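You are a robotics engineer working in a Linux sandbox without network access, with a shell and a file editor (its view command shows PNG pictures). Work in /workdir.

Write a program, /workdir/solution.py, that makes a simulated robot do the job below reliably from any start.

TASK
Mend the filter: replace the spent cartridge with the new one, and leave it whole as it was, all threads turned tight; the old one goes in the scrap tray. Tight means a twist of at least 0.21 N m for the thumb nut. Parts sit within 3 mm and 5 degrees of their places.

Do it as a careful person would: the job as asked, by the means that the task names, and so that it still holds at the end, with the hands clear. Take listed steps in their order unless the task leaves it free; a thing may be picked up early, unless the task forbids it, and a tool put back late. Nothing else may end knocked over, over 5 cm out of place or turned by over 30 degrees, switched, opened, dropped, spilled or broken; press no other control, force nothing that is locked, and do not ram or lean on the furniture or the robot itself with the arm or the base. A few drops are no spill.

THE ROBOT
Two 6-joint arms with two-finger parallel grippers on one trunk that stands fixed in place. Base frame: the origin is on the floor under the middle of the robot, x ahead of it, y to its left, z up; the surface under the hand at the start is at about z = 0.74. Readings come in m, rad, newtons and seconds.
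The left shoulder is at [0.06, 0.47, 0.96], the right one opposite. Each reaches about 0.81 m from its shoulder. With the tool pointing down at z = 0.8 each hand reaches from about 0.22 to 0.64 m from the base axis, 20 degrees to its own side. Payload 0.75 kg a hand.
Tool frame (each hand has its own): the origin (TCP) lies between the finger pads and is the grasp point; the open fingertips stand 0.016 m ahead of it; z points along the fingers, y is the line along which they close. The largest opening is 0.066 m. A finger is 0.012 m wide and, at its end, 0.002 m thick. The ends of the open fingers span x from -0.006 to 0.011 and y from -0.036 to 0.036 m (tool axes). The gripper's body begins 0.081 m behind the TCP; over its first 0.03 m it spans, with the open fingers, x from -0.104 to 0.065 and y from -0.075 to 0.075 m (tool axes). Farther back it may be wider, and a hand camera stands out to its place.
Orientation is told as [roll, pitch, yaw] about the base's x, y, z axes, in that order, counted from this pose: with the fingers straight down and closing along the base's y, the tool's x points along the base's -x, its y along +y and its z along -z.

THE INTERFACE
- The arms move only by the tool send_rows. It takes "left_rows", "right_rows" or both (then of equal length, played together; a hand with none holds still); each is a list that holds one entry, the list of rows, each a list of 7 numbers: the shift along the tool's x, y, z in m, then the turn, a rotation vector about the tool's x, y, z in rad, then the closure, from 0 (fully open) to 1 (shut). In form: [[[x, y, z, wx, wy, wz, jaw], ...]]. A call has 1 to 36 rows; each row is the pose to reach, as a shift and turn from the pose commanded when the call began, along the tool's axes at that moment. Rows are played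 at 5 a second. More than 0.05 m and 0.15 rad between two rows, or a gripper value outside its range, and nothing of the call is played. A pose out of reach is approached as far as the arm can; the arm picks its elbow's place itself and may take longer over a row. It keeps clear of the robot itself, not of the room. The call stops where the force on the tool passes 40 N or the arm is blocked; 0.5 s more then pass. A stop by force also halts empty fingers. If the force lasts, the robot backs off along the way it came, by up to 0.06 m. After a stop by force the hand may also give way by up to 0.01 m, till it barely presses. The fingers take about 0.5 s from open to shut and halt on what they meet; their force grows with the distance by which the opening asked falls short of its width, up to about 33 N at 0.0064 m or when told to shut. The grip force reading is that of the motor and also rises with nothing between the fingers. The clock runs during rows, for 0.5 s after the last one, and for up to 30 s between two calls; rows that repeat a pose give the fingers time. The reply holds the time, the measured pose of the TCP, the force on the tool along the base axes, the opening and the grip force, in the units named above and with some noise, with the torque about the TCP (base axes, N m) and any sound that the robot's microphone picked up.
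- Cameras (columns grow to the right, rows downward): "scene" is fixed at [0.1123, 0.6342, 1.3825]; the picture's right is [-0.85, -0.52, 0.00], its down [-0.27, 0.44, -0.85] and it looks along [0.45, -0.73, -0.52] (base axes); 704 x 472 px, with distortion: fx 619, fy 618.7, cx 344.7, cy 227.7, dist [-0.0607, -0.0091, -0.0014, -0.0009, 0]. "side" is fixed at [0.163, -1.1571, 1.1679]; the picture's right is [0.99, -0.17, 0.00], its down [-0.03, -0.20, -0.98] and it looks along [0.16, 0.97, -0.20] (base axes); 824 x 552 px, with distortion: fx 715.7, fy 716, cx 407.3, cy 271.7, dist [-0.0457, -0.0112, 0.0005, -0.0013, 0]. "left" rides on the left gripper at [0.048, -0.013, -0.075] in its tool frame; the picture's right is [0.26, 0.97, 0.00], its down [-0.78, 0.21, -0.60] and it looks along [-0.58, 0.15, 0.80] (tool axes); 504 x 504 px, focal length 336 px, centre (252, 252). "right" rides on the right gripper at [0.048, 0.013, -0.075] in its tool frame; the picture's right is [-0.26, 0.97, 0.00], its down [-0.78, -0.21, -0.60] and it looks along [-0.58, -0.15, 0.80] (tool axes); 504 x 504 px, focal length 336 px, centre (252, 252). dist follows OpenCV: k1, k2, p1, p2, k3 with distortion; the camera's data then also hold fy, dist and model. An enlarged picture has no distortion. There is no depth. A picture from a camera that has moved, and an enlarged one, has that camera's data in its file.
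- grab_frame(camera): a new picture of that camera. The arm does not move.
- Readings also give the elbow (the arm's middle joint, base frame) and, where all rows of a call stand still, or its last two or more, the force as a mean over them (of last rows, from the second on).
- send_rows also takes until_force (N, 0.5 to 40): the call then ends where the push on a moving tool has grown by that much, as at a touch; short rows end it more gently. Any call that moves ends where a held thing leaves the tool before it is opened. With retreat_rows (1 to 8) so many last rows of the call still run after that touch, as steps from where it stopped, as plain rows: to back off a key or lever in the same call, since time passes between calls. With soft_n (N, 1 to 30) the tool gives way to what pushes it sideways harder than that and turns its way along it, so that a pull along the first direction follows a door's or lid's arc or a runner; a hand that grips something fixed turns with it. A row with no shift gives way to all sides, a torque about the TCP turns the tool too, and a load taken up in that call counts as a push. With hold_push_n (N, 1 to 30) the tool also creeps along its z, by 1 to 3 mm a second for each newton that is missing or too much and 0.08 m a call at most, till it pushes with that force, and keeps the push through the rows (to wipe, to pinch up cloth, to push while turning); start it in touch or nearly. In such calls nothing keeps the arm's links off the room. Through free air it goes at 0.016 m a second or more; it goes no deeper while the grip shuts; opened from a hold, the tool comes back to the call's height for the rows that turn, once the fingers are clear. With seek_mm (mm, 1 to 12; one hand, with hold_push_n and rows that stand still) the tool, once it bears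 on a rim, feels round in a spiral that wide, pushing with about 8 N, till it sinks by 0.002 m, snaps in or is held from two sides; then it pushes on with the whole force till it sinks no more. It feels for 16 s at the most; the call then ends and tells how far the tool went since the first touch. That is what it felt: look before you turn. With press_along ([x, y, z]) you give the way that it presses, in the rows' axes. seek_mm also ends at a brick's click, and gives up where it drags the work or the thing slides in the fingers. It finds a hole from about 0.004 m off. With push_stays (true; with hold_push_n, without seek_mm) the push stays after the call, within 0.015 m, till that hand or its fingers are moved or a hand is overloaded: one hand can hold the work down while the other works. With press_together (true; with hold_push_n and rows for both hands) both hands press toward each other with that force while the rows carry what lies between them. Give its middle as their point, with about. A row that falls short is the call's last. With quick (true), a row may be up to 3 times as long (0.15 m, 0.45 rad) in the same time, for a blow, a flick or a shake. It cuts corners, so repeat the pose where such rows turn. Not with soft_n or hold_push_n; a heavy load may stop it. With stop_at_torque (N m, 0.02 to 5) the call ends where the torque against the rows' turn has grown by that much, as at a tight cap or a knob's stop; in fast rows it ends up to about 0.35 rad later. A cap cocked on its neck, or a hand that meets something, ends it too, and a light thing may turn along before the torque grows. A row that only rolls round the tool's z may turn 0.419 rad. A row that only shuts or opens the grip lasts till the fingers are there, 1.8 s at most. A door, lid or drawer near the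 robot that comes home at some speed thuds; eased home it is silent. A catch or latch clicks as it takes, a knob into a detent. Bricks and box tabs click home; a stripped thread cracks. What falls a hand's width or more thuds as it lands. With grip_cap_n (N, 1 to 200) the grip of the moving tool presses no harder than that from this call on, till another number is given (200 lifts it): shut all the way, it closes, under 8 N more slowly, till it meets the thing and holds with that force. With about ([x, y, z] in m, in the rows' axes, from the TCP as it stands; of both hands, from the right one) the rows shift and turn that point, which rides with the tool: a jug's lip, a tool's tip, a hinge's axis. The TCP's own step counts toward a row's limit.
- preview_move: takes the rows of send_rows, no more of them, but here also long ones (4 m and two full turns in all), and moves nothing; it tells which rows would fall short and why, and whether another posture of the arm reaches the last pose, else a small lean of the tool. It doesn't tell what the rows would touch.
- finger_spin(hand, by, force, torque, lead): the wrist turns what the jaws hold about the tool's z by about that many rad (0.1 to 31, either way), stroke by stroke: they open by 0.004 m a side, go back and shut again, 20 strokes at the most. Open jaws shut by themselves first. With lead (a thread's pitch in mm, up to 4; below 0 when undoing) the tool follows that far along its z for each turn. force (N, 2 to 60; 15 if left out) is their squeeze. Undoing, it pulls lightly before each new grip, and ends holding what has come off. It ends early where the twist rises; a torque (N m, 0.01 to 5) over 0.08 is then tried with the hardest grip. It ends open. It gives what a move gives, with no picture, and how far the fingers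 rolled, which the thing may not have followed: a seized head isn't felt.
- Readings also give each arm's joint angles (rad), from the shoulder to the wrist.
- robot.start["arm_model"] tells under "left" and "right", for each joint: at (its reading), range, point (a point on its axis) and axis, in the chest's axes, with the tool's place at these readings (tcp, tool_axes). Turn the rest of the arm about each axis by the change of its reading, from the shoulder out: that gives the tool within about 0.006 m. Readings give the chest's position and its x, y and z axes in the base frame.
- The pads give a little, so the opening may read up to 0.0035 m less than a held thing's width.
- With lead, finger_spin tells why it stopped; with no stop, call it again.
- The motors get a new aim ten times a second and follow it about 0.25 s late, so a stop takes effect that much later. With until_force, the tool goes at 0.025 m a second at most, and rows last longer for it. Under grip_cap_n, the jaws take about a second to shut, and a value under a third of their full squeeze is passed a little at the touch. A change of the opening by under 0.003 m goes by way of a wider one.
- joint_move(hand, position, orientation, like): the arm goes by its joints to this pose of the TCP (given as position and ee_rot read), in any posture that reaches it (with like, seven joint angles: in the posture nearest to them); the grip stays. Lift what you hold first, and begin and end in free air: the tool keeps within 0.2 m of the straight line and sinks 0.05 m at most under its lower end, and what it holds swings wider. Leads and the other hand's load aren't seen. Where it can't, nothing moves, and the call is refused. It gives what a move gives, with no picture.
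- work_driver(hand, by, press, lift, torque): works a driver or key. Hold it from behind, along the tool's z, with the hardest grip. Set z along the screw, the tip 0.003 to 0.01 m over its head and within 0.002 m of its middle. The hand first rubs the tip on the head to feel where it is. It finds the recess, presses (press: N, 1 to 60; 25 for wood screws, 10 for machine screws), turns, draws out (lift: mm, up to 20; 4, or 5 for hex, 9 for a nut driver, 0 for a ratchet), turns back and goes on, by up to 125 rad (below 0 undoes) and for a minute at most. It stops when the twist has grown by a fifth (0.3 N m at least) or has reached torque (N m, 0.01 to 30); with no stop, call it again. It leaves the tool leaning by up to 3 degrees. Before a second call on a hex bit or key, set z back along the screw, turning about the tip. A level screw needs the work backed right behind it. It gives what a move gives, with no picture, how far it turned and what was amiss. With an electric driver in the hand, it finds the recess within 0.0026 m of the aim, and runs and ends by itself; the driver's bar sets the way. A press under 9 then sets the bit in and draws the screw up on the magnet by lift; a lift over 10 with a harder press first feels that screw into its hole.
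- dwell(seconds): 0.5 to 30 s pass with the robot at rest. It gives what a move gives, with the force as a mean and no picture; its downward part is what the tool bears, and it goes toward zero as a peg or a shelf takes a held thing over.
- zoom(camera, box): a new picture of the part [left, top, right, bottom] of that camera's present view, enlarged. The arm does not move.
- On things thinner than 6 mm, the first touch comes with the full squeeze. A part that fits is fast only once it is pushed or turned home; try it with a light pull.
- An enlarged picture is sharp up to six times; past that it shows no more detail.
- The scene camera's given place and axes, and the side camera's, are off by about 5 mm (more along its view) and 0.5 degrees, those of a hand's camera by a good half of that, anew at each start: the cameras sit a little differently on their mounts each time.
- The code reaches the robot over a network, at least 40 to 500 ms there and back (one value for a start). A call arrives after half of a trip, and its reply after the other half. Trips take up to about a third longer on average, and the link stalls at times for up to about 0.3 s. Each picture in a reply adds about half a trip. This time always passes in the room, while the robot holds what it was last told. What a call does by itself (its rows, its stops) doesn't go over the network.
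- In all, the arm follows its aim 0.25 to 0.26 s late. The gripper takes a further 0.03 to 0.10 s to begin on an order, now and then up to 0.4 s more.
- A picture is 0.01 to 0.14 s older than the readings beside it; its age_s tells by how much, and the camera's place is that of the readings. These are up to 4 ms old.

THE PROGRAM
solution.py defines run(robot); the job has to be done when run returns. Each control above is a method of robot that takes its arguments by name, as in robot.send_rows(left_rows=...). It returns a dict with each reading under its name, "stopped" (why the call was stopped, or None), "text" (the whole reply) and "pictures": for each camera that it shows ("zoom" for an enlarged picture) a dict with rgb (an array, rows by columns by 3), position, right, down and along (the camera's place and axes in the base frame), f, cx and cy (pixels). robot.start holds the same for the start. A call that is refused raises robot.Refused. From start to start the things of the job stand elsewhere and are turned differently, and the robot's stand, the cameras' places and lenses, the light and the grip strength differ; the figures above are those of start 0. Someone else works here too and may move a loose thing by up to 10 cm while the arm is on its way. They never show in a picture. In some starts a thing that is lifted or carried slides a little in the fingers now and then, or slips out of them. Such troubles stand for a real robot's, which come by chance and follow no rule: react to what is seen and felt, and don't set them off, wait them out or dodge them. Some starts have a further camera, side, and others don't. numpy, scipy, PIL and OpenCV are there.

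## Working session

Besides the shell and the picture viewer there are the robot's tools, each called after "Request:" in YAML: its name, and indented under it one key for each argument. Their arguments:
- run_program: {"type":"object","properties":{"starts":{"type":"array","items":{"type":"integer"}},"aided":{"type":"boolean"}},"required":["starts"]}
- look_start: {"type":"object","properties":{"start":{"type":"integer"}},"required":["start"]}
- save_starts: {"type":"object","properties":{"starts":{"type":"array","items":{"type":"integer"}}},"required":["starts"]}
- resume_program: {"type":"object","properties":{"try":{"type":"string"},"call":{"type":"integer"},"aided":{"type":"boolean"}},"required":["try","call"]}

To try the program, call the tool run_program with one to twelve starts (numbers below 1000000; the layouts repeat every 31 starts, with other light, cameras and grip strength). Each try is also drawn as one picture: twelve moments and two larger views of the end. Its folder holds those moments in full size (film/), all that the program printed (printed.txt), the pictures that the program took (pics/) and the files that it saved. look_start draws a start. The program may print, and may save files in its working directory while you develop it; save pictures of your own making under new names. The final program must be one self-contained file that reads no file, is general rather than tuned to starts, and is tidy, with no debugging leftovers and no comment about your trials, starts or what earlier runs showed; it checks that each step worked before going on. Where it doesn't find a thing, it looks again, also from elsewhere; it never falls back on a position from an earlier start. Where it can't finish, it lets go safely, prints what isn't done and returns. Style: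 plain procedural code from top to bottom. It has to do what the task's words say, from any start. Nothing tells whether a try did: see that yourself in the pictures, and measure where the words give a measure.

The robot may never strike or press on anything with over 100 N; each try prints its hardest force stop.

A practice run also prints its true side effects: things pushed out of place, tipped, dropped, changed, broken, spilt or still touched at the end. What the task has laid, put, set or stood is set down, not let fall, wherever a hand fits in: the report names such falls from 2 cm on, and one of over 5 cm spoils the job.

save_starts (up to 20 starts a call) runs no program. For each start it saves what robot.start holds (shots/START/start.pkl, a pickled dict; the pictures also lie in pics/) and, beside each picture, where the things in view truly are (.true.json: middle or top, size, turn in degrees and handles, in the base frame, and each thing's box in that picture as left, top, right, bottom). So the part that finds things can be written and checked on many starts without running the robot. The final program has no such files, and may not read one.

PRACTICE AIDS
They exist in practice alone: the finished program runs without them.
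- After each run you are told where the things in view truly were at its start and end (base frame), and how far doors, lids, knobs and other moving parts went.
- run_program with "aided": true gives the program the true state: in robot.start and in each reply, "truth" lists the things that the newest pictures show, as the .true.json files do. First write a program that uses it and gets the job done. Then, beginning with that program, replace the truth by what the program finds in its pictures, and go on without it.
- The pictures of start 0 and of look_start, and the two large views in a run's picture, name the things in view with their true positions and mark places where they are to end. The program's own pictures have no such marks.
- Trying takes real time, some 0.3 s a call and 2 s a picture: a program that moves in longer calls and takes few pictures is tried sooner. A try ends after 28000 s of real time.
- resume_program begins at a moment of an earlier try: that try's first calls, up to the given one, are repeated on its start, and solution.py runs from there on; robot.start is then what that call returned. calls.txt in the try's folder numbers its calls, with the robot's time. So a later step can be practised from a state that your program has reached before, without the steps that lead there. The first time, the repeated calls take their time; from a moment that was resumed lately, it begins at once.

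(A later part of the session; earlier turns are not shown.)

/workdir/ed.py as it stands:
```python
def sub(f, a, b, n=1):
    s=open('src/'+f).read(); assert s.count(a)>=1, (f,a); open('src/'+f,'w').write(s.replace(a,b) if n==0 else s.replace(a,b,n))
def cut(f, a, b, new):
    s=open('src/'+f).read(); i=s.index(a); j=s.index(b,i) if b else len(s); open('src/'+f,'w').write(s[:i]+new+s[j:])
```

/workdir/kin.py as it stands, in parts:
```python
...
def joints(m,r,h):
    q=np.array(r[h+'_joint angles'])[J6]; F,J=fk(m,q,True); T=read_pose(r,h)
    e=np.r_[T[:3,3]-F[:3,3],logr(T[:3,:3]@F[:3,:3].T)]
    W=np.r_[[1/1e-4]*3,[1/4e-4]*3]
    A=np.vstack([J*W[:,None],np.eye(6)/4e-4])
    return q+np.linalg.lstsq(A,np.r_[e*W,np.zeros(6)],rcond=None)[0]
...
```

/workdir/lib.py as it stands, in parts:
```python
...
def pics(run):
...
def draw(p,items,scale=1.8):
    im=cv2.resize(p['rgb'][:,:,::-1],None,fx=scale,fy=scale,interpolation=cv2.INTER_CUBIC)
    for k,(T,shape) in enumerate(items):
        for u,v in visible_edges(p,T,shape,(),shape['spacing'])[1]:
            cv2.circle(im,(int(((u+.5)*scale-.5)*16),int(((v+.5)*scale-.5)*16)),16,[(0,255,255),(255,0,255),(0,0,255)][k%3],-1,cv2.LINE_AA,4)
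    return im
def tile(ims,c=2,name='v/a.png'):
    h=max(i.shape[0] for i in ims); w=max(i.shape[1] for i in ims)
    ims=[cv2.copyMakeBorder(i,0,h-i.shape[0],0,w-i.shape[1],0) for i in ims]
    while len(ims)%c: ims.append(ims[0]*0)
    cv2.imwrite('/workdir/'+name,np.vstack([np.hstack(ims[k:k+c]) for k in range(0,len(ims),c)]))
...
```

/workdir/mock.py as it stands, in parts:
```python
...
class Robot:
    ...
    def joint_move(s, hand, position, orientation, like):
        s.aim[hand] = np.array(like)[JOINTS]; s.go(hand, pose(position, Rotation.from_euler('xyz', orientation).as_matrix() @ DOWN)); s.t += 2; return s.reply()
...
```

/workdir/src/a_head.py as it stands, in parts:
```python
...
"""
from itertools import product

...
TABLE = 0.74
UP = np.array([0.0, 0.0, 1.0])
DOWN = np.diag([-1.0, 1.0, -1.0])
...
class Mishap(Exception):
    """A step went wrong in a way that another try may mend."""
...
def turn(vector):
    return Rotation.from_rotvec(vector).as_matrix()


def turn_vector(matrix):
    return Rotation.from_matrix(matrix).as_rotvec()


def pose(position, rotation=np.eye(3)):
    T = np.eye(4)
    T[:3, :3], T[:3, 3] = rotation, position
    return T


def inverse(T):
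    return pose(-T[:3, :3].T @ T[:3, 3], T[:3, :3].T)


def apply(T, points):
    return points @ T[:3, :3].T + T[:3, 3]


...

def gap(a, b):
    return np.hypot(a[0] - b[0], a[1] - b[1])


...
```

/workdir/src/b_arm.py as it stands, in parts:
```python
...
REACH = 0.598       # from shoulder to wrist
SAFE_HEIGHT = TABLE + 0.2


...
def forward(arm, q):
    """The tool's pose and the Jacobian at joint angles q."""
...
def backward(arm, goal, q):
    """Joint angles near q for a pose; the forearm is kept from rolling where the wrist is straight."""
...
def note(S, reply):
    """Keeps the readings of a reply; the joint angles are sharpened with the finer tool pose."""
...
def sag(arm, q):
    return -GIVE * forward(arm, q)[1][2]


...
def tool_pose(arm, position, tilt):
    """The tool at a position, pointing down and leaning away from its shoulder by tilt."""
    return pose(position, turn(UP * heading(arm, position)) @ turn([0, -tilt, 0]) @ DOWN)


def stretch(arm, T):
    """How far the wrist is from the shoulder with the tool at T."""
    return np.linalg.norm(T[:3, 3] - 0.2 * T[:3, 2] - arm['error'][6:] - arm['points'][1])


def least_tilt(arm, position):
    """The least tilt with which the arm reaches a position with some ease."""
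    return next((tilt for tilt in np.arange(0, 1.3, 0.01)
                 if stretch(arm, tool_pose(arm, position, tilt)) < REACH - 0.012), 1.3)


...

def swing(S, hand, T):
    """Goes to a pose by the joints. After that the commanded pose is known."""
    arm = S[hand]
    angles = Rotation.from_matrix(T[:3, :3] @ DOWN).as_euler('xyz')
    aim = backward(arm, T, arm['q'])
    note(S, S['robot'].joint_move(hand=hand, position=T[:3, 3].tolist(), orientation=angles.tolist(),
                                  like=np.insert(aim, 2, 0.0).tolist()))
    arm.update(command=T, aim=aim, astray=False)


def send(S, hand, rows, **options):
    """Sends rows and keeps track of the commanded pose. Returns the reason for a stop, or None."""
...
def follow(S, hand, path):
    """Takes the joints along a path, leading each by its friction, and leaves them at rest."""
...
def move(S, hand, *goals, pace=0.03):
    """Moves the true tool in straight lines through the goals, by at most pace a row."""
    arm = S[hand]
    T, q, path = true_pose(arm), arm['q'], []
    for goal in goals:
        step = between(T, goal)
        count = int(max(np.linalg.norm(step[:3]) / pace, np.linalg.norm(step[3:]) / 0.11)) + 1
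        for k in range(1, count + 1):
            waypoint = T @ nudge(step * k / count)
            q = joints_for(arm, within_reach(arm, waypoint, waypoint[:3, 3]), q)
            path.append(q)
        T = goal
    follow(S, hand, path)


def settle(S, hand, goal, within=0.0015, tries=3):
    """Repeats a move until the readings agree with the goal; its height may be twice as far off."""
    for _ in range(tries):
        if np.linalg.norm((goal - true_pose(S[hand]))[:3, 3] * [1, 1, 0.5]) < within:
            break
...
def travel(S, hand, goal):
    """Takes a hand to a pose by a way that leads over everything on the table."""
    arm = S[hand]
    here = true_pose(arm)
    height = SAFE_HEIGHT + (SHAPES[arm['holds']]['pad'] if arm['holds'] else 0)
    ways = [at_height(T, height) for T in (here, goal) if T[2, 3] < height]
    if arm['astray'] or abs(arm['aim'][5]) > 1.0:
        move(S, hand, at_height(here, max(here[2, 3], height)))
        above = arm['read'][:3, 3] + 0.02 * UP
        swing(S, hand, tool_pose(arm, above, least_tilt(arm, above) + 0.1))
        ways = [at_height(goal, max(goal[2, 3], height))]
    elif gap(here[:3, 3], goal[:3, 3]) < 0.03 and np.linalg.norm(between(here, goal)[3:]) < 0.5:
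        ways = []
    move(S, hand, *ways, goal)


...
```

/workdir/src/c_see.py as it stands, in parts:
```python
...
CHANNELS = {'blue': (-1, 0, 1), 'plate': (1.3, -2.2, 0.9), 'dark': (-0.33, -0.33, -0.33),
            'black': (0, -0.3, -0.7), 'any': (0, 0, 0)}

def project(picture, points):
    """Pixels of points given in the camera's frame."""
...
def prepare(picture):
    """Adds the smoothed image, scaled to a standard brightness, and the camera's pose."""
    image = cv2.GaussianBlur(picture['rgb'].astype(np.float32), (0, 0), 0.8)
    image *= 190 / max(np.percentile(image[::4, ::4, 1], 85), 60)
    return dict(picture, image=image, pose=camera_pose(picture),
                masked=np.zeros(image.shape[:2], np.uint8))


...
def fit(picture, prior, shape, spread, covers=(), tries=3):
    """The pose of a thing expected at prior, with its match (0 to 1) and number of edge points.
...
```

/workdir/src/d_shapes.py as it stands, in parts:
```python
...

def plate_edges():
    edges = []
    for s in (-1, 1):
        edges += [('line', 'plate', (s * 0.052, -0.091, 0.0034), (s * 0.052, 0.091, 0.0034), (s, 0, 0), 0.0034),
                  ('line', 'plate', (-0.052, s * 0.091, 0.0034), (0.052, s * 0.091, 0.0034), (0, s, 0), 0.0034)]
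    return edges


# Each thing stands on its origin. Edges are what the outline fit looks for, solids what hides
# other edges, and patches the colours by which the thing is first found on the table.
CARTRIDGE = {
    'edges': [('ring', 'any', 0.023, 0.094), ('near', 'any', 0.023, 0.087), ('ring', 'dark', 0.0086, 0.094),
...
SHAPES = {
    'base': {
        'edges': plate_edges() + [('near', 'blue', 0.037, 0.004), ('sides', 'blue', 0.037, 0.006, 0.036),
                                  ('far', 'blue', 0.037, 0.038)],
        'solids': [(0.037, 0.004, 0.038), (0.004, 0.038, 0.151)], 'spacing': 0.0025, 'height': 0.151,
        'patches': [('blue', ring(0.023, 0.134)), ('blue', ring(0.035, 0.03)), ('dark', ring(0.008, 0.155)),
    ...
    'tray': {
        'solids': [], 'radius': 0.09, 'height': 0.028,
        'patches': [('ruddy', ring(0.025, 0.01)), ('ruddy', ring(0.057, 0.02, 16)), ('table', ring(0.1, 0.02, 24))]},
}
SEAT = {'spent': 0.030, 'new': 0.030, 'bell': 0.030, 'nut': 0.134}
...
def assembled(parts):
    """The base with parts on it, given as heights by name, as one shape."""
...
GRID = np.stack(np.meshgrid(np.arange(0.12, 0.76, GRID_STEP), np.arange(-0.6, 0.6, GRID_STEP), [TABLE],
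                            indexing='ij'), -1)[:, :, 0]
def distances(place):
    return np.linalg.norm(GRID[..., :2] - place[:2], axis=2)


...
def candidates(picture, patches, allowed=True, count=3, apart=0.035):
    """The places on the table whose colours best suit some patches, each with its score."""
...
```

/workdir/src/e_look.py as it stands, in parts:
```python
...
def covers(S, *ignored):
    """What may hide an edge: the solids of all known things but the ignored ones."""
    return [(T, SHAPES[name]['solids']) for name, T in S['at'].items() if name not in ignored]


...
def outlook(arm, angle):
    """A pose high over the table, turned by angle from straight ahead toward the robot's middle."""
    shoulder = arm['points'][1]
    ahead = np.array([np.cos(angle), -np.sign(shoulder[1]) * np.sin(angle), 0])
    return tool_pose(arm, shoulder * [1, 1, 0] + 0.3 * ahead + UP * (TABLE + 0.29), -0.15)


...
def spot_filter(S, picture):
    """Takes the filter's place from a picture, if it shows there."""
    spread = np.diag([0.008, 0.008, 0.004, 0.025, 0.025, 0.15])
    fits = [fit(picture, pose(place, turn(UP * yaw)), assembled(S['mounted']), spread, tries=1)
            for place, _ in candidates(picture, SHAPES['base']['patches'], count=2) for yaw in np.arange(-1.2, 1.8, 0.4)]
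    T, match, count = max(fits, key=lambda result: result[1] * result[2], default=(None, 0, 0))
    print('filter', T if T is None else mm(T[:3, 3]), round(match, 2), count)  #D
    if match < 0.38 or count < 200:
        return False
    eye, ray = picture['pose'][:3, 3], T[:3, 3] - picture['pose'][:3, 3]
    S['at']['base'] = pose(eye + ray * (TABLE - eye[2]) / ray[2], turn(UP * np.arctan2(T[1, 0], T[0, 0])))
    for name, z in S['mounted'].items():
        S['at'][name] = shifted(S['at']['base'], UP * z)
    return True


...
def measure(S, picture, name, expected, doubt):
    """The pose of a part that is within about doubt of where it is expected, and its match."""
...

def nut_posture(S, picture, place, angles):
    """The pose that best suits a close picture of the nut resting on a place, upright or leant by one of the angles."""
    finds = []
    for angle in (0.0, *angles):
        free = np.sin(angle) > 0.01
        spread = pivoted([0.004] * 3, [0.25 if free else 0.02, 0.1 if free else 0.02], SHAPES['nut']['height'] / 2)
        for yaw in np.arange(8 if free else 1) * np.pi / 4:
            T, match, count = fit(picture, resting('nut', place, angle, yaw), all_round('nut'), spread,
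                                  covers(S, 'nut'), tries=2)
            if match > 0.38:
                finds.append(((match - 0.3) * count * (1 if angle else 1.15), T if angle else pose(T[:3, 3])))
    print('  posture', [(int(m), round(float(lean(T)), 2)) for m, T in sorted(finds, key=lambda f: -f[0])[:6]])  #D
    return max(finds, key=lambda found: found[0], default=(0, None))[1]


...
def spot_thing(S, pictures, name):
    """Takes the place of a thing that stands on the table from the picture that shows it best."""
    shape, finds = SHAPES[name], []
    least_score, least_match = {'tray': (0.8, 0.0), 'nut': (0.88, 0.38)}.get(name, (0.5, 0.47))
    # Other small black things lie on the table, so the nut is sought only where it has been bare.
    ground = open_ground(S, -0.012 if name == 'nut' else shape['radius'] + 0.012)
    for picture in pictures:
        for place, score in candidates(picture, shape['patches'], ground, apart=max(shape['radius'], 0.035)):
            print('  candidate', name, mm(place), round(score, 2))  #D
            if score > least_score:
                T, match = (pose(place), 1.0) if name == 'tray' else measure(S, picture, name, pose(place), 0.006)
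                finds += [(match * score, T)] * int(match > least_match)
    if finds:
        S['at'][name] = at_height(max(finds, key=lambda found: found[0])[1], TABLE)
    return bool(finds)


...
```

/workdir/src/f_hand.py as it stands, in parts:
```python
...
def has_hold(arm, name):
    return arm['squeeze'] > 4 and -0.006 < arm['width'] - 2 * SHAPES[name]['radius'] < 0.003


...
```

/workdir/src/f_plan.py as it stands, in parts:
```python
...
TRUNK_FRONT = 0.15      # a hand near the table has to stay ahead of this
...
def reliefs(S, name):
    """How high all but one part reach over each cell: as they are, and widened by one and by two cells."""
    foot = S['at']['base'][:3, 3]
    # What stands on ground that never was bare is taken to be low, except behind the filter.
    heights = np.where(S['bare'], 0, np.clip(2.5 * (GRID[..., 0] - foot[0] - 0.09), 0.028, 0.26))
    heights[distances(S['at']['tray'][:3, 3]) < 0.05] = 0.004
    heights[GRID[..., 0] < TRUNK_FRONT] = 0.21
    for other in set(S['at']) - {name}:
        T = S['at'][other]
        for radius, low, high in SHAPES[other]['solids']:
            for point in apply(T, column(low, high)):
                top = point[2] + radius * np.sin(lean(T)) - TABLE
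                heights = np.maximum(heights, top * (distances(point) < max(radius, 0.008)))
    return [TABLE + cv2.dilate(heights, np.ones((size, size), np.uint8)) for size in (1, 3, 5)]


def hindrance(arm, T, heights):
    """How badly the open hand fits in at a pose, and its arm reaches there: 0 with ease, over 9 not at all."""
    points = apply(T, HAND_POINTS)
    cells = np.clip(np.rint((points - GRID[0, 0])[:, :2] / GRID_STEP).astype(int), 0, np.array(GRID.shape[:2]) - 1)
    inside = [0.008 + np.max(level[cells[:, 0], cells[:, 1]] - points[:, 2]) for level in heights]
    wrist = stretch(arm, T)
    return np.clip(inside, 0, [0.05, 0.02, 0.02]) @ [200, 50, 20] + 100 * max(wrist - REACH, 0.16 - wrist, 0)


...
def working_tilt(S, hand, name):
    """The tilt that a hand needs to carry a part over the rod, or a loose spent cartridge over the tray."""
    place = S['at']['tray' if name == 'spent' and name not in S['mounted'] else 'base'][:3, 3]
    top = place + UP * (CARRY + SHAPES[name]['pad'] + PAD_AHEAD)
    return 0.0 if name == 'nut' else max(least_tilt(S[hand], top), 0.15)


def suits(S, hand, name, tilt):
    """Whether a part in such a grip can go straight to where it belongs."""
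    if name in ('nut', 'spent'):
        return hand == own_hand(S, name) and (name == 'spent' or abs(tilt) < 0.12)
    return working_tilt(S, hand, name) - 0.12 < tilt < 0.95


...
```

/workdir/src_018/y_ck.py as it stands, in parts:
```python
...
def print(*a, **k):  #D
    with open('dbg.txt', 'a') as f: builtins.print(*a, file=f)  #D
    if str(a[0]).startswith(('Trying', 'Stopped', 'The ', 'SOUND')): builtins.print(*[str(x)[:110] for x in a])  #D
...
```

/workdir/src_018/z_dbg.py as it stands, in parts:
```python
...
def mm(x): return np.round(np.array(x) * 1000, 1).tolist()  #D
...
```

```bash
cd /workdir; cat src/g_job.py exp9.py mk.sh rep.sh; cat ed.py
```

```text
# ---------------------------------------------------------------- the job

def prepare_arms(S):
    start = S['robot'].start
    for hand in HANDS:
        S[hand] = make_arm(start, hand)
    note(S, start)
    for hand in HANDS:
        swing(S, hand, outlook(S[hand], 0.5))
        calibrate_mount(S, hand)


def take_turn(S, hand):
    """Gets the other hand out of the way."""
    if S['working'] == OTHER[hand]:
        park(S, OTHER[hand])
    S['working'] = hand


def look_round(S):
    find_filter(S)
    first, pictures = own_hand(S, 'nut'), []
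    for hand in (OTHER[first], first):
        take_turn(S, hand)
        sight(S, hand, 0.05, FIRST_DOUBT)
        calibrate_mount(S, hand)
        locate_hand(S, hand, photo(S, hand))
        print(mm(S[hand]['error']))  #D
        pictures += survey(S, hand)
    for name in ('tray', 'new'):
        if not spot_thing(S, pictures, name):
            find(S, first, name)
    print({k: mm(T[:3, 3]) for k, T in S['at'].items()})  #D


def put_aside(S, name):
    """Takes a part from where it is and sets it on a free place of the table."""
    hand, tilt, roll = choose_grip(S, name)
    take_turn(S, hand)
    pictures = survey(S, hand)
    if name != 'new' and 'new' not in S['mounted']:
        spot_thing(S, pictures, 'new')
    if not S[hand]['holds']:
        pick(S, hand, name, tilt, roll)
    set_down(S, hand, free_spot(S, hand), 'table')
    if name == 'nut' and S[hand]['lean'] > 0:
        examine_nut(S)


def fetch(S, name):
    """Gets a part into a grip that suits its task, if need be by setting it down between. Returns the hand."""
    for _ in range(6):
        hand, tilt, roll = choose_grip(S, name)
        take_turn(S, hand)
        if not suits(S, hand, name, tilt):
            put_aside(S, name)
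        elif not S[hand]['holds']:
            pick(S, hand, name, tilt, roll)
        else:
            return hand
    raise Unfinished('the %s cannot be gripped the right way' % NAMES[name])


def scrap(S, name):
    """Sets a part in the middle of the tray; one that has to lie is laid along it."""
    hand = own_hand(S, name)
    take_turn(S, hand)
    find(S, hand, 'tray')
    arm, tray = S[fetch(S, name)], S['at']['tray'][:3, 3]
    if arm['lean'] > 1:
        along = np.linalg.eigh(np.cov(GRID[~arm['bare'] & (distances(tray) < 0.1)][:, :2].T))[1][:, 1]
        arm['roll'] = np.arctan(np.tan(np.arctan2(along[1], along[0]) - heading(arm, tray)))
    set_down(S, hand, tray + UP * 0.004, 'ruddy')
    find(S, hand, 'tray')
    print('  tray', mm(middle(name, S['at'][name]) - S['at']['tray'][:3, 3]))  #D
    if gap(middle(name, S['at'][name]), S['at']['tray'][:3, 3]) > 0.05:
        raise Mishap('the %s is not in the tray' % NAMES[name])


def fit_part(S, name):
    hand = fetch(S, name)
    put_on(S, hand)
    seat(S, hand)


def fit_nut(S, name):
    hand, base = own_hand(S, name), S['at']['base']
    if name in S['mounted']:
        take_turn(S, hand)
        reach_for_nut(S, hand)
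        shut_on(S, hand, name)
    else:
        put_on(S, fetch(S, name))
        mark(S, 'nut_on')  #D
        S['nut height'] = THREAD_TOP
    S[hand]['holds'], S['lost'] = None, name
    reached = screw(S, hand)
    take_hold(S, hand, name, shifted(base, UP * SEAT[name]))
    foot = let_go(S, hand)
    print('  seated nut', mm(foot - base[:3, 3]))  #D
    mount(S, name, SEAT[name])
    if foot[2] - TABLE - SEAT[name] > 0.005:
        S['nut height'] = THREAD_TOP
        unscrew(S, hand)
        raise Mishap('the thumb nut jammed above the bell')
    print('The thumb nut was tightened with %.2f N m.' % reached)


def examine_nut(S):
    """Looks from close by which way up the nut rests on the table."""
    hand, tilt, roll = choose_grip(S, 'nut')
    take_turn(S, hand)
    come_near(S, hand, 'nut', tilt, roll)
    picture = photo(S, hand)
    T = nut_posture(S, picture, np.r_[middle('nut', S['at']['nut'])[:2], TABLE], (0.72, np.pi / 2, np.pi))
    show(S, picture, 'examine')  #D
    if T is None:
        S['lost'] = 'nut'
        raise Mishap('the thumb nut is not where it was')
    S['at']['nut'] = T
    tell(S, 'nut')  #D


def look_on_rod(S, hand, name):
    """Tells whether a lost part sits on the rod, and notes it there."""
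    axis = S['at']['base'][:3, 3]
    S['mounted'].pop(name, None)
    sight(S, hand, 0.15)
    picture = photo(S, hand)
    if name == 'nut':
        seen = nut_posture(S, picture, axis + UP * THREAD_TOP, (0.35, 0.6))
    else:
        heights = [SEAT[name] + 0.003] + [z for z in LEDGES.get(name, ()) if z < 0.1]
        seen, _ = max((measure(S, picture, name, pose(axis + UP * z), 0.003) for z in heights), key=lambda m: m[1])
    show(S, picture, 'on rod?')  #D
    if seen is None or gap(seen[:3, 3], axis) > 0.012:
        return False
    S['at'][name] = seen
    tell(S, name)  #D
    if lean(seen) < 0.15:
        mount(S, name, max(seen[2, 3] - TABLE, SEAT[name]))
    return True


def recover(S):
    """After a mishap: gets the working hand into free air and looks for a part that is lost."""
    hand = S['working']
    arm = S[hand]
    show(S, photo(S, hand), 'mishap'); print('   truth', [(t['name'], t.get('centre'), t.get('tilt')) for t in S['reply'].get('truth', []) if t['name'] in NAMES.values()])  #D
    if arm['holds'] and has_hold(arm, arm['holds']):
        lift(S, hand)
        if arm['astray']:
            travel(S, hand, shifted(true_pose(arm), UP * 0.03))
        return
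    S['lost'], arm['holds'] = arm['holds'] or S['lost'], None
    set_jaw(S, hand, OPENING)
    if S['lost'] and not look_on_rod(S, hand, S['lost']):
        find(S, hand, S['lost'])
        if S['lost'] == 'nut':
            examine_nut(S)
    S['lost'] = None


def attempt(S, step, *names):
    """Carries out a step, and after a mishap takes it up again from the state that it finds."""
    for tries in range(8):
        try:
            if tries:
                recover(S)
            return step(S, *names)
        except Mishap as mishap:
            print('Trying again:', mishap)
    raise Unfinished('it kept going wrong')


def clear_hands(S):
    """Stands a part that is still held on the table, and draws both hands back."""
    for hand in sorted(HANDS, key=lambda h: h != S['working']):
        try:
            if S[hand]['holds']:
                recover(S)
                survey(S, hand)
                set_down(S, hand, free_spot(S, hand), 'table')
            set_jaw(S, hand, OPENING)
            park(S, hand)
        except (Mishap, Unfinished, S['robot'].Refused) as trouble:
            print('The %s hand could not be cleared: %s.' % (hand, trouble))


STEPS = [('find the things', look_round), ('take the thumb nut off', put_aside, 'nut'),
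         ('take the bell off', put_aside, 'bell'), ('put the spent cartridge in the scrap tray', scrap, 'spent'),
         ('fit the new cartridge', fit_part, 'new'), ('put the bell on', fit_part, 'bell'),
         ('screw the thumb nut tight', fit_nut, 'nut')]


def run(robot):
    robot = Counter(robot)  #D
    S = {'robot': robot, 'at': {}, 'bare': False, 'working': None, 'lost': None, 'nut height': SEAT['nut'],
         'mounted': {name: SEAT[name] for name in ('spent', 'bell', 'nut')}}
    prepare_arms(S)
    for number, (_, *step) in enumerate(STEPS):
        try:
            attempt(S, *step)
            mark(S, 'step%d' % number)  #D
        except (Unfinished, robot.Refused) as trouble:
            print('Stopped: %s. Not done: %s.' % (trouble, ', '.join(words for words, *_ in STEPS[number:])))
            break
    clear_hands(S)
run_ = run  #D
def run(robot):  #D
    try: run_(robot)  #D
    finally: pickle.dump(LOG, open('log.pkl', 'wb'))  #D

send_, carry_ = send, carry
def send(S, hand, rows, **options):
    if S.get('drop') is not None:
        k = int(S['drop'] * (len(rows) - 3)); S['drop'] = None
        rows = [list(r) for r in rows]
        for r in rows[k:]: r[6] = 0.0
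        S[hand]['jaw'] = 0.0
        send_(S, hand, rows[:k + 3], **options)
        S[hand]['astray'] = True
        raise Mishap('forced drop of ' + S[hand]['holds'])
    return send_(S, hand, rows, **options)
def carry(S, hand, place):
    name = S[hand]['holds']
    if 'rng' not in S:
        S['rng'] = np.random.default_rng(int(abs(S['robot'].start['left_position'][0]) * 1e4) + 5); S['todo'] = set(DROPS)
    key = (name, bool(gap(place, S['at']['base'][:3, 3]) < 0.01))
    if key in S['todo']:
        S['todo'].remove(key); S['drop'] = S['rng'].uniform(*DROPS[key])
    return carry_(S, hand, place)
DROPS = {('spent', False): (0.4, 0.9), ('new', True): (0.2, 0.8), ('bell', True): (0.2, 0.8), ('nut', True): (0.1, 1.0)}
#!/bin/bash
cd /workdir; cat src/a_head.py src/y_ck.py src/z_dbg.py src/b_arm.py src/c_see.py src/d_shapes.py src/e_look.py src/f_plan.py src/f_hand.py src/g_job.py "$@" > solution.py; python3 -m py_compile solution.py
#!/bin/bash
# key lines of a run: rep.sh 021_start3
grep -E "^(grip|spot|Trying|Stopped|The |SOUND|STOP|== mark|  posture|  fallen|  down|  tray)|Error|line [0-9]" /workdir/runs/$1/dbg.txt | sed 's/margins.*trouble/tr/; s/np.float64//g' | cut -c1-${2:-150}
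def sub(f, a, b, n=1):
    s=open('src/'+f).read(); assert s.count(a)>=1, (f,a); open('src/'+f,'w').write(s.replace(a,b) if n==0 else s.replace(a,b,n))
def cut(f, a, b, new):
    s=open('src/'+f).read(); i=s.index(a); j=s.index(b,i) if b else len(s); open('src/'+f,'w').write(s[:i]+new+s[j:])
```

```bash
cd /workdir; ./mk.sh; cat lib.py | head -60; cat t18.py; ls shots | tr '\n' ' '; python3 - <<'E'
import json,glob
for s in sorted(map(int,[p.split('/')[1] for p in glob.glob('shots/*') if p.split('/')[1].isdigit()])):
    fs=glob.glob('shots/%d/**/*scene*.true.json'%s,recursive=True)
    if not fs: continue
    d=json.load(open(fs[0])); d=d if isinstance(d,list) else d.get('things',d)
    print(s,[(t['name'][:6],[round(x,3) for x in t.get('centre',t.get('top'))[:2]],t.get('yaw')) for t in d if t['name'] in('scrap tray','leaflet')],end='; ')
E
```

```text
import pickle,glob,sys,time
for f in ('a_head','b_arm','c_see','d_shapes','e_look','f_plan','f_hand','z_dbg'): exec(open(f'/workdir/src/{f}.py').read())
np.set_printoptions(precision=3,suppress=True,linewidth=200)
def pics(run):
    out={}
    for e in pickle.load(open(f'/workdir/runs/{run}/log.pkl','rb')):
        if isinstance(e,dict) and e.get('kind')=='pic':
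            p=e['pic']
            for k in ('rgb','masked'):
                if p[k].ndim==1 or p[k].shape[1]==1: p[k]=cv2.imdecode(p[k],-1)
            q=prepare(p); q['pose']=p['pose']; q['masked']=p['masked']; q['things']=e['things']; q['name']=e['name']; q['truth']=e.get('truth',[]); out[e['n']]=q
    return out
def draw(p,items,scale=1.8):
    im=cv2.resize(p['rgb'][:,:,::-1],None,fx=scale,fy=scale,interpolation=cv2.INTER_CUBIC)
    for k,(T,shape) in enumerate(items):
        for u,v in visible_edges(p,T,shape,(),shape['spacing'])[1]:
            cv2.circle(im,(int(((u+.5)*scale-.5)*16),int(((v+.5)*scale-.5)*16)),16,[(0,255,255),(255,0,255),(0,0,255)][k%3],-1,cv2.LINE_AA,4)
    return im
def tile(ims,c=2,name='v/a.png'):
    h=max(i.shape[0] for i in ims); w=max(i.shape[1] for i in ims)
    ims=[cv2.copyMakeBorder(i,0,h-i.shape[0],0,w-i.shape[1],0) for i in ims]
    while len(ims)%c: ims.append(ims[0]*0)
    cv2.imwrite('/workdir/'+name,np.vstack([np.hstack(ims[k:k+c]) for k in range(0,len(ims),c)]))
def tune(p,T,edge,spacing=0.0008,span=(-0.003,0.003),idx=2,solids=()):
    """scan one size of an edge for the best edge strength"""
    res=[]
    for d in np.arange(span[0],span[1],0.0001):
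        e=list(edge); e[idx]+=d
        pts,px,n,ch,_=visible_edges(p,T,{'edges':[tuple(e)],'solids':list(solids)},(),spacing)
        if len(pts)<3: continue
        res.append((profiles(p,px,n,ch,0)[:,0].mean(),e[idx]))
    r=np.array(res); pk=[(round(r[i,1]*1e3,1),round(r[i,0])) for i in range(1,len(r)-1) if r[i,0]>r[i-1,0] and r[i,0]>=r[i+1,0] and r[i,0]>4]
    return pk
from lib import *
import lib; lib.print=lambda *a,**k:None
cases=pickle.load(open('cases.pkl','rb'))
st=pickle.load(open('shots/0/start.pkl','rb'))
def pp(p0):
    p=prepare(p0); p['pose']=p0['pose']; p['masked']=p0['masked']; return p
for c in cases[int(sys.argv[1])::2]:
    name=c['name']; P=[pp(p) for p in c['pics']]
    S={'at':dict(c['pics'][0]['things']),'bare':np.any([on_grid(p, colour_maps(p)['table'], 0, 0.0) > 0.5 for p in map(pp,c['first'])], 0),'finds':[]}
    for h in HANDS: S[h]=make_arm(st,h)
    how='stand' if spot_thing(S,P[:2],name) or spot_thing(S,P[2:],name) else 'fallen' if spot_fallen(S,P,name) else None
    T=S['at'].get(name)
    tr=[m for m,X in S['finds'] if np.linalg.norm(middle(name,X)-c['centre'])<0.03]; fa=[m for m,X in S['finds'] if np.linalg.norm(middle(name,X)-c['centre'])>=0.03]
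    print(c['run'][9:],name,c['truth']['tilt'],how,how and int(np.linalg.norm(middle(name,T)-c['centre'])*1e3),*(['T%.2f F%.2f'%(max(tr,default=0),max(fa,default=0))] if how!='stand' else []),end=' | ',flush=True)
0 1 10 11 12 13 14 15 16 17 18 19 2 20 21 22 23 24 25 26 27 28 29 3 30 4 5 6 7 8 9 0 [('scrap ', [0.423, -0.195], -90.0)]; 1 [('scrap ', [0.423, -0.245], -90.0)]; 2 [('scrap ', [0.423, -0.145], -90.0)]; 3 [('scrap ', [0.423, -0.195], -90.0)]; 4 [('scrap ', [0.473, -0.145], -90.0)]; 5 [('scrap ', [0.423, -0.095], -90.0), ('leafle', [0.713, 0.194], -84.0)]; 6 [('scrap ', [0.423, -0.195], -90.0), ('leafle', [0.632, 0.109], -90.0)]; 7 [('scrap ', [0.473, -0.145], -90.0)]; 8 [('scrap ', [0.423, -0.145], -90.0)]; 9 [('scrap ', [0.423, -0.195], -90.0), ('leafle', [0.705, -0.067], -95.0)]; 10 [('scrap ', [0.423, -0.095], -90.0), ('leafle', [0.644, 0.055], -90.0)]; 11 [('scrap ', [0.423, -0.195], -90.0), ('leafle', [0.63, -0.051], -80.0)]; 12 [('scrap ', [0.423, -0.195], -90.0), ('leafle', [0.676, 0.112], -97.0)]; 13 [('scrap ', [0.423, -0.095], -90.0)]; 14 [('scrap ', [0.423, -0.195], -90.0)]; 15 [('scrap ', [0.423, -0.195], -90.0), ('leafle', [0.65, -0.043], -88.0)]; 16 [('scrap ', [0.473, -0.145], -90.0)]; 17 [('scrap ', [0.473, -0.145], -90.0)]; 18 [('scrap ', [0.373, -0.295], -90.0)]; 19 [('scrap ', [0.373, -0.295], -90.0), ('leafle', [0.617, -0.075], -91.0)]; 20 [('scrap ', [0.423, -0.145], -90.0)]; 21 [('scrap ', [0.423, -0.095], -90.0), ('leafle', [0.687, 0.034], -90.0)]; 22 [('scrap ', [0.473, -0.145], -90.0)]; 23 [('scrap ', [0.423, -0.245], -90.0)]; 24 [('scrap ', [0.373, -0.295], -90.0)]; 25 [('scrap ', [0.423, -0.195], -90.0), ('leafle', [0.635, -0.054], -81.0)]; 26 [('scrap ', [0.423, -0.145], -90.0)]; 27 [('scrap ', [0.423, -0.195], -90.0), ('leafle', [0.661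, 0.043], -90.0)]; 28 [('scrap ', [0.423, -0.195], -90.0)]; 29 [('scrap ', [0.423, -0.245], -90.0)]; 30 [('scrap ', [0.473, -0.145], -90.0), ('leafle', [0.744, 0.173], -101.0)]; 
```

```bash
cd /workdir; export OPENBLAS_NUM_THREADS=1; ls runs | grep -E "^02" | tr '\n' ' '; python3 - <<'E'
from lib import *
ims=[]
for run in ('021_start0','021_start9','021_start13','021_start18'):
    P=pics(run)
    best=None
    for n,p in P.items():
        if p['name']=='survey' and 'tray' in p['things']:
            uv=project(p,apply(inverse(p['pose']),p['things']['tray'][:3,3]))
            d=np.linalg.norm(uv-[252,200])
            if best is None or d<best[0]: best=(d,p)
    ims.append(best[1]['rgb'][:,:,::-1])
tile(ims,4)
E
```

```text
020_start0 021_start0 021_start10 021_start13 021_start18 021_start19 021_start22 021_start23 021_start3 021_start5 021_start7 021_start8 021_start9 
```

View /workdir/v/a.png

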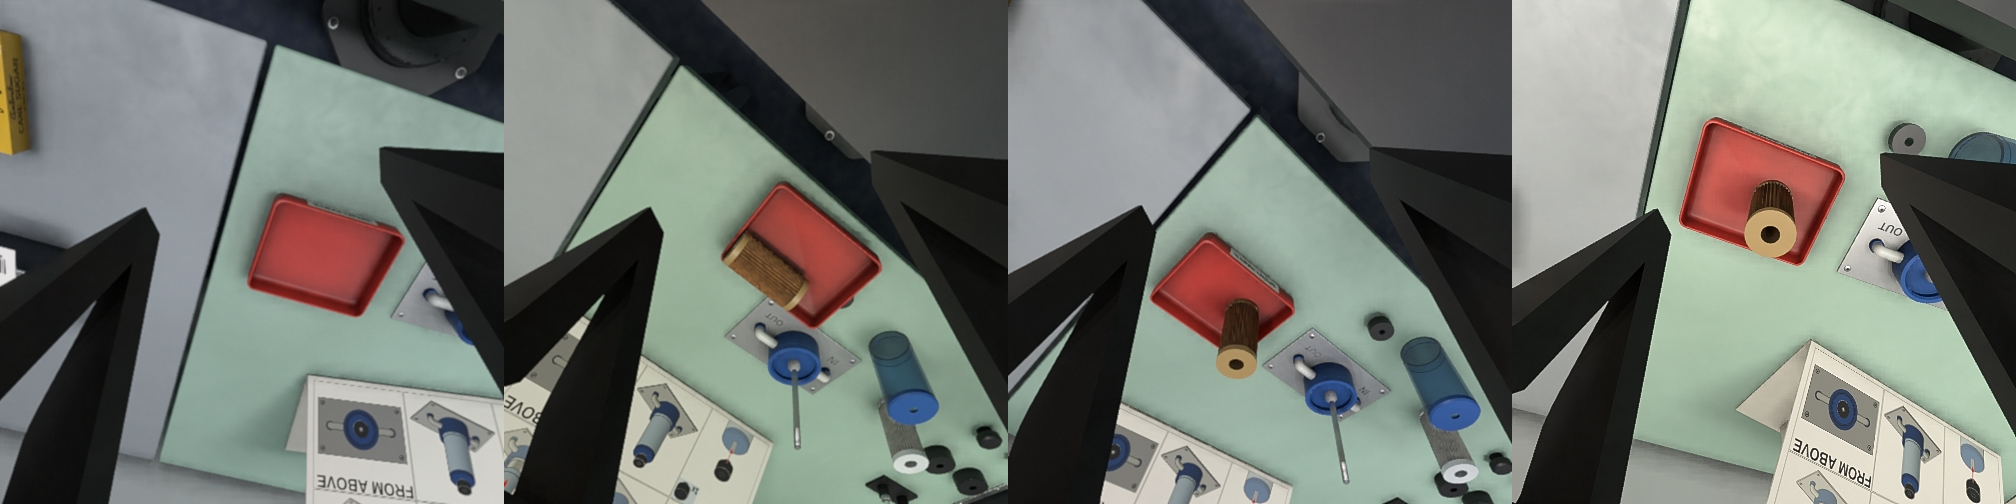

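```bash
cd /workdir; export OPENBLAS_NUM_THREADS=1; cp -r src src_021; python3 - <<'E'
from ed import *
sub('a_head.py','from itertools import product','from itertools import groupby, product')
# ---- 1. wrist
sub('b_arm.py',"SAFE_HEIGHT = TABLE + 0.2\n","STRAIGHT = 0.28     # with less bend in the wrist, rows cannot be followed\nSAFE_HEIGHT = TABLE + 0.2\n")
cut('b_arm.py','def stretch(arm, T):','def least_tilt','''def to_wrist(arm, T):
    """The way from the shoulder to the wrist with the tool at T."""
    return T[:3, 3] - 0.2 * T[:3, 2] - arm['error'][6:] - arm['points'][1]


def stretch(arm, T):
    return np.linalg.norm(to_wrist(arm, T))


def wrist_bend(arm, T):
    """The angle between the forearm and the tool at T."""
    x, y, z = to_wrist(arm, T)
    dip = np.arccos(min(stretch(arm, T) / 0.606, 1)) - np.arctan2(z, np.hypot(x, y))
    forearm = (turn(UP * np.arctan2(y, x)) @ turn([0, dip, 0]))[:, 0]
    return np.arccos(np.clip(forearm @ T[:3, 2], -1, 1))


''')
cut('b_arm.py','def swing(S, hand, T):','def send(','''def swing(S, hand, aim):
    """Goes to a posture by the joints. After that the commanded pose is known."""
    arm = S[hand]
    T = forward(arm, aim)[0]
    angles = Rotation.from_matrix(T[:3, :3] @ DOWN).as_euler('xyz')
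    reply = note(S, S['robot'].joint_move(hand=hand, position=T[:3, 3].tolist(), orientation=angles.tolist(),
                                          like=np.insert(aim, 2, 0.0).tolist()))
    arm.update(command=T, aim=aim, astray=bool(reply['stopped']))
    print('  swing', np.round(aim, 2), np.round(arm['q'] - aim, 2), reply['stopped'], reply['time'])  #D
    if reply['stopped']:
        raise Mishap(reply['stopped'])


''')
sub('b_arm.py',"""        T = goal
    follow(S, hand, path)
""","""        T = goal
    for straight, part in groupby(path, lambda q: abs(q[4]) < STRAIGHT):
        if straight:
            for q in reversed(list(part)[::-3]):
                swing(S, hand, q - sag(arm, q))
        else:
            follow(S, hand, list(part))
""")
sub('b_arm.py',"swing(S, hand, tool_pose(arm, above, least_tilt(arm, above) + 0.1))","swing(S, hand, backward(arm, tool_pose(arm, above, least_tilt(arm, above) + 0.1), arm['q']))")
sub('g_job.py',"swing(S, hand, outlook(S[hand], 0.5))","swing(S, hand, backward(S[hand], outlook(S[hand], 0.5), S[hand]['q']))")
sub('f_plan.py',"""    return np.clip(inside, 0, [0.05, 0.02, 0.02]) @ [200, 50, 20] + 100 * max(wrist - REACH, 0.16 - wrist, 0)
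""","""    return (np.clip(inside, 0, [0.05, 0.02, 0.02]) @ [200, 50, 20] + 100 * max(wrist - REACH, 0.16 - wrist, 0)
            + 10 * max(STRAIGHT + 0.1 - wrist_bend(arm, T), 0))
""")
sub('f_plan.py',"return working_tilt(S, hand, name) - 0.12 < tilt < 0.95","return -0.12 < tilt - working_tilt(S, hand, name) < 0.35")
# ---- 4. tray
sub('c_see.py',"'black': (0, -0.3, -0.7), 'any'","'black': (0, -0.3, -0.7), 'red': (0.5, -0.5, 0), 'any'")
cut('d_shapes.py','def plate_edges():','# Each thing stands','''def slab_edges(channel, x, y, height):
    """The outline of a slab that reaches x and y to each side."""
    edges = []
    for s in (-1, 1):
        edges += [('line', channel, (s * x, -y, height), (s * x, y, height), (s, 0, 0), height),
                  ('line', channel, (-x, s * y, height), (x, s * y, height), (0, s, 0), height)]
    return edges


''')
sub('d_shapes.py',"""# Each thing stands on its origin. Edges are what the outline fit looks for, solids what hides
# other edges, and patches the colours by which the thing is first found on the table.
""","""# Each thing stands on its origin. Edges are what the outline fit looks for, solids what hides other
# edges, slabs its flat parts, and patches the colours by which it is first found on the table.
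""")
sub('d_shapes.py',"""        'edges': plate_edges() + [('near', 'blue', 0.037, 0.004), ('sides', 'blue', 0.037, 0.006, 0.036),
                                  ('far', 'blue', 0.037, 0.038)],
""","""        'edges': [*slab_edges('plate', 0.052, 0.091, 0.0034), ('near', 'blue', 0.037, 0.004),
                  ('sides', 'blue', 0.037, 0.006, 0.036), ('far', 'blue', 0.037, 0.038)],
        'slabs': [(0.056, 0.095, 0.004), (0.012, 0.075, 0.035)],
""")
sub('d_shapes.py',"""        'solids': [], 'radius': 0.09, 'height': 0.028,
""","""        'edges': slab_edges('red', 0.075, 0.06, 0.028), 'slabs': [(0.077, 0.062, 0.028), (0.071, 0.056, 0.004)],
        'solids': [], 'spacing': 0.003, 'radius': 0.09, 'height': 0.028,
""")
sub('e_look.py',"def nut_posture(",'''def measure_tray(S, picture, place):
    """The pose of the tray that stands near a place, and its match."""
    spread = np.diag([0.008, 0.008, 0.002, 0.01, 0.01, 0.15])
    fits = [fit(picture, pose(place, turn(UP * yaw)), SHAPES['tray'], spread, covers(S), tries=1)
            for yaw in np.arange(8) * np.pi / 8]
    T, match, count = max(fits, key=lambda result: result[1] * result[2])
    print('  tray fit', mm(T[:3, 3]), 'yaw %.2f match %.2f' % (np.arctan2(T[1, 0], T[0, 0]), match), count)  #D
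    return upright(T), match * min(count / 120, 1)


def nut_posture(''')
sub('e_look.py',"{'tray': (0.8, 0.0),","{'tray': (0.75, 0.3),")
sub('e_look.py',"T, match = (pose(place), 1.0) if name == 'tray' else measure(S, picture, name, pose(place), 0.006)","T, match = (measure_tray(S, picture, place) if name == 'tray'\n                            else measure(S, picture, name, pose(place), 0.006))")
sub('e_look.py',"S['at']['base'] = pose(eye + ray * (TABLE - eye[2]) / ray[2], turn(UP * np.arctan2(T[1, 0], T[0, 0])))","S['at']['base'] = upright(pose(eye + ray * (TABLE - eye[2]) / ray[2], T[:3, :3]))")
sub('a_head.py',"def gap(a, b):",'''def yaw_of(T):
    return np.arctan2(T[1, 0], T[0, 0])


def upright(T):
    return pose(T[:3, 3], turn(UP * yaw_of(T)))


def gap(a, b):''')
sub('f_plan.py',"""    heights[distances(S['at']['tray'][:3, 3]) < 0.05] = 0.004
    heights[GRID[..., 0] < TRUNK_FRONT] = 0.21
""","""    heights[GRID[..., 0] < TRUNK_FRONT] = 0.21
    for other in ('tray', 'base'):
        for *reach, height in SHAPES[other]['slabs']:
            heights[(np.abs(apply(inverse(S['at'][other]), GRID)[..., :2]) < reach).all(2)] = height
""")
sub('f_hand.py',"- 2 * SHAPES[name]['radius'] < 0.003","- 2 * SHAPES[name]['radius'] < 0.001")
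E
cat > t23.py <<'E'
from lib import *
import lib; lib.print=lambda *a,**k:None
import builtins
for run in sorted(glob.glob('runs/021_start*'))[int(sys.argv[1])::2]:
    P=pics(run[5:]); out=[]
    for n,p in P.items():
        if p['name']=='survey' and len(out)<9 and 'base' in p['things']:
            S={'at':dict(p['things'])}
            for place,score in candidates(p,SHAPES['tray']['patches'],apart=0.09):
                if score>0.7:
                    T,m=measure_tray(S,p,place)
                    out.append('%.2f/%.2f %s %.2f'%(score,m,np.round((T[:3,3]-p['things']['base'][:3,3])*1e3).astype(int).tolist(),yaw_of(T)%np.pi))
    builtins.print(run[9:],' | '.join(out[:6]),flush=True)
E
(python3 t23.py 0 > o0.txt & python3 t23.py 1 > o1.txt; wait); cat o0.txt o1.txt | tr -d ',' | cut -c1-230
```

```text
start0 0.79/0.38 [4 -206 0] 1.62 | 0.97/0.50 [-10 -208 -2] 1.62 | 0.93/0.43 [10 -209 -4] 1.63 | 0.92/0.43 [10 -209 -4] 1.62 | 0.93/0.44 [15 -207 -4] 1.63 | 0.77/0.39 [4 -207 0] 1.62
start13 0.97/0.53 [-1 -217 -4] 1.57 | 0.82/0.52 [-2 -215 -3] 1.56 | 0.97/0.47 [-9 -224 -4] 1.56 | 0.97/0.47 [-9 -223 -4] 1.57 | 0.96/0.45 [-6 -223 -4] 1.57 | 0.97/0.53 [-1 -217 -4] 1.57
start19 0.75/0.53 [-15 -222 -1] 1.57 | 0.91/0.47 [-2 -217 1] 1.57 | 1.00/0.47 [-9 -217 -1] 1.57 | 0.81/0.64 [-12 -217 -3] 1.57 | 0.91/0.48 [-3 -217 1] 1.57 | 1.00/0.47 [-9 -217 -2] 1.57
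start23 0.88/0.48 [-22 -223 -3] 1.55 | 1.00/0.49 [-17 -219 -1] 1.54 | 1.00/0.49 [-17 -219 -1] 1.54 | 1.00/0.49 [-17 -219 -1] 1.53 | 1.00/0.49 [-16 -219 0] 1.54 | 1.00/0.34 [-13 -218 0] 1.54
start5 1.00/0.50 [-9 -207 -3] 1.62 | 0.71/0.45 [-13 -209 0] 1.62 | 0.96/0.42 [8 -214 -5] 1.63 | 0.96/0.42 [8 -213 -5] 1.63 | 0.96/0.42 [10 -212 -5] 1.63 | 1.00/0.50 [-9 -208 -3] 1.62
start8 0.92/0.48 [-6 -216 -2] 1.57 | 0.85/0.57 [-6 -215 -4] 1.57 | 0.95/0.48 [-9 -223 -4] 1.56 | 0.95/0.48 [-9 -223 -4] 1.56 | 0.95/0.46 [-8 -222 -4] 1.57 | 0.92/0.48 [-6 -216 -2] 1.57
start10 1.00/0.48 [-8 -209 -5] 1.58 | 0.79/0.48 [-11 -209 -1] 1.57 | 0.96/0.46 [-3 -217 -4] 1.58 | 0.95/0.47 [-2 -218 -4] 1.58 | 0.96/0.45 [-1 -216 -5] 1.58 | 1.00/0.50 [-7 -209 -5] 1.58
start18 0.80/0.44 [-13 -220 -2] 1.56 | 0.90/0.46 [-1 -218 1] 1.56 | 1.00/0.40 [-7 -219 -2] 1.56 | 0.83/0.65 [-10 -219 -4] 1.57 | 0.89/0.47 [-1 -218 1] 1.56 | 1.00/0.41 [-8 -219 -2] 1.56
start22 0.80/0.38 [8 -216 0] 1.57 | 0.99/0.51 [-4 -213 -6] 1.58 | 0.94/0.38 [-6 -216 -4] 1.59 | 0.94/0.38 [-6 -217 -4] 1.59 | 0.94/0.36 [-5 -212 -4] 1.60 | 0.80/0.39 [-6 -215 -2] 1.58
start3 0.93/0.46 [-15 -224 -3] 1.56 | 0.97/0.49 [-12 -220 -2] 1.55 | 0.97/0.50 [-12 -220 -2] 1.55 | 0.97/0.49 [-10 -219 -2] 1.55 | 0.98/0.50 [-10 -221 -1] 1.55 | 0.97/0.35 [-9 -219 -2] 1.55
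start7 0.90/0.49 [-13 -212 -3] 1.58 | 0.89/0.52 [-15 -210 -4] 1.58 | 0.95/0.45 [-4 -219 -4] 1.59 | 0.95/0.47 [-4 -219 -4] 1.58 | 0.95/0.43 [-4 -215 -4] 1.59 | 0.89/0.49 [-13 -212 -3] 1.58
start9 0.74/0.37 [4 -208 0] 1.62 | 0.96/0.51 [-10 -208 -3] 1.61 | 0.92/0.43 [10 -212 -3] 1.61 | 0.92/0.45 [10 -212 -3] 1.61 | 0.92/0.44 [13 -211 -3] 1.62 | 0.76/0.37 [4 -208 0] 1.61
```

```bash
cd /workdir; export OPENBLAS_NUM_THREADS=1; cat > t23.py <<'E'
from lib import *
import lib; lib.print=lambda *a,**k:None
import builtins
for run in sorted(glob.glob('runs/021_start*'))[int(sys.argv[1])::2]:
    P=pics(run[5:]); out=[]
    for n,p in P.items():
        if p['name']=='survey' and len(out)<5 and 'base' in p['things']:
            S={'at':dict(p['things'])}; base=S['at']['base']
            mounted={k:T[2,3]-TABLE for k,T in S['at'].items() if k in SEAT and gap(T[:3,3],base[:3,3])<1e-6}
            c=[x for x in candidates(p,SHAPES['tray']['patches'],apart=0.09) if x[1]>0.75]
            if not c: continue
            T0,m=measure_tray(S,p,c[0][0])
            T,mb,cnt=fit(p,base,assembled(mounted),np.diag([0.008,0.008,0.003,0.01,0.01,0.03]),covers(S,'base',*mounted),tries=2)
            f=lambda X:np.round(apply(inverse(base),X[:3,3])*1e3).astype(int).tolist()[:2]
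            out.append('%s>%s %.2f/%d'%(f(T0),f(base@inverse(T)@T0),mb,cnt))
    builtins.print(run[9:],'%.2f'%yaw_of(base),' | '.join(out),flush=True)
E
(python3 t23.py 0 > o0.txt & python3 t23.py 1 > o1.txt; wait); cat o0.txt o1.txt | tr -d ',' | cut -c1-230
```

```text
start0 0.06 [-7 -206]>[0 -219] 0.58/485 | [-22 -207]>[-9 -217] 0.64/68 | [-2 -209]>[-12 -217] 0.56/483 | [-1 -209]>[-11 -218] 0.59/457 | [4 -207]>[-11 -218] 0.61/411
start13 -0.01 [0 -217]>[-8 -216] 0.62/481 | [-1 -215]>[-1 -215] 0.00/0 | [-7 -224]>[-8 -222] 0.62/448 | [-8 -223]>[-9 -222] 0.62/448 | [-5 -223]>[-9 -221] 0.62/415
start19 -0.00 [-2 -217]>[-4 -217] 0.60/482 | [-8 -217]>[-9 -217] 0.64/67 | [-11 -217]>[-11 -217] 0.00/0 | [-2 -217]>[-4 -217] 0.59/482 | [-8 -217]>[-9 -217] 0.63/66
start23 -0.03 [-15 -223]>[-12 -217] 0.63/482 | [-10 -219]>[-12 -218] 0.59/203 | [-11 -219]>[-12 -218] 0.60/218 | [-10 -219]>[-12 -218] 0.59/208 | [-9 -219]>[-12 -218] 0.63/194
start5 0.06 [-21 -207]>[-10 -217] 0.61/479 | [-4 -214]>[-10 -220] 0.61/470 | [-4 -214]>[-10 -220] 0.60/470 | [-2 -213]>[-10 -220] 0.62/431 | [-21 -207]>[-10 -218] 0.64/362
start8 -0.01 [-5 -216]>[-10 -218] 0.64/480 | [-5 -215]>[-5 -215] 0.00/0 | [-7 -223]>[-9 -221] 0.63/486 | [-7 -223]>[-9 -221] 0.62/487 | [-6 -222]>[-10 -220] 0.63/453
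start10 0.01 [-10 -209]>[-9 -216] 0.59/469 | [-13 -209]>[-13 -209] 0.00/0 | [-5 -217]>[-8 -222] 0.60/381 | [-4 -218]>[-8 -222] 0.59/367 | [-3 -216]>[-9 -221] 0.60/331
start18 -0.01 [-12 -220]>[-12 -217] 0.59/478 | [0 -218]>[-3 -217] 0.63/484 | [-6 -219]>[-8 -218] 0.61/180 | [-9 -219]>[-9 -219] 0.00/0 | [0 -218]>[-3 -217] 0.64/484
start22 0.00 [7 -216]>[4 -219] 0.56/485 | [-5 -213]>[-6 -214] 0.61/102 | [-7 -216]>[-14 -218] 0.52/478 | [-7 -217]>[-13 -219] 0.55/437 | [-6 -212]>[-16 -217] 0.58/393
start3 -0.02 [-11 -224]>[-12 -219] 0.62/485 | [-8 -220]>[-10 -216] 0.63/67 | [-8 -220]>[-10 -216] 0.63/65 | [-6 -219]>[-10 -216] 0.63/67 | [-6 -221]>[-10 -216] 0.63/68
start7 0.01 [-16 -211]>[-11 -218] 0.61/482 | [-17 -210]>[-10 -214] 0.00/0 | [-7 -219]>[-10 -220] 0.63/481 | [-7 -219]>[-10 -220] 0.63/482 | [-6 -215]>[-12 -218] 0.64/443
start9 0.05 [-20 -208]>[-8 -216] 0.64/59 | [0 -212]>[-10 -220] 0.63/484 | [0 -213]>[-10 -220] 0.63/485 | [4 -212]>[-11 -219] 0.64/447 | [-6 -208]>[0 -219] 0.62/431
```

```bash
cd /workdir; export OPENBLAS_NUM_THREADS=1; python3 - <<'E'
from lib import *
import lib; lib.print=lambda *a,**k:None
import builtins
ims=[]
for run in ('021_start0','021_start5','021_start9','021_start13'):
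    f=sorted(glob.glob('runs/%s/pics/*scene*.png'%run))
    builtins.print(f[:3])
    import json
    d=json.load(open(f[-1][:-4]+'.json')); d['rgb']=cv2.imread(f[-1])[:,:,::-1]
    p=prepare(d); S={'at':{},'mounted':{n:SEAT[n] for n in ('spent','bell','nut')}}
    spot_filter(S,p); b=S['at']['base']; builtins.print(run,b[:3,3],yaw_of(b))
    spread=np.diag([0.008, 0.008, 0.004, 0.025, 0.025, 0.15])
    fits=[fit(p,pose(b[:3,3],turn(UP*y)),assembled(S['mounted']),spread,tries=1) for y in (-0.4,0,0.4)]
    for T,m,c in fits: builtins.print('   ',T[:3,3],turn_vector(T[:3,:3]),round(m,2),c)
    T=max(fits,key=lambda r:r[1]*r[2])[0]
    im=draw(p,[(T,assembled(S['mounted']))],4); u,v=(project(p,apply(inverse(p['pose']),b[:3,3]))*4).astype(int)
    ims.append(im[v-300:v+180,u-250:u+250])
tile(ims,4)
E
```

```text
['runs/021_start0/pics/000_scene.png', 'runs/021_start0/pics/005_scene.png']Traceback (most recent call last):
  File "<stdin>", line 11, in <module>
KeyError: 'base'
```

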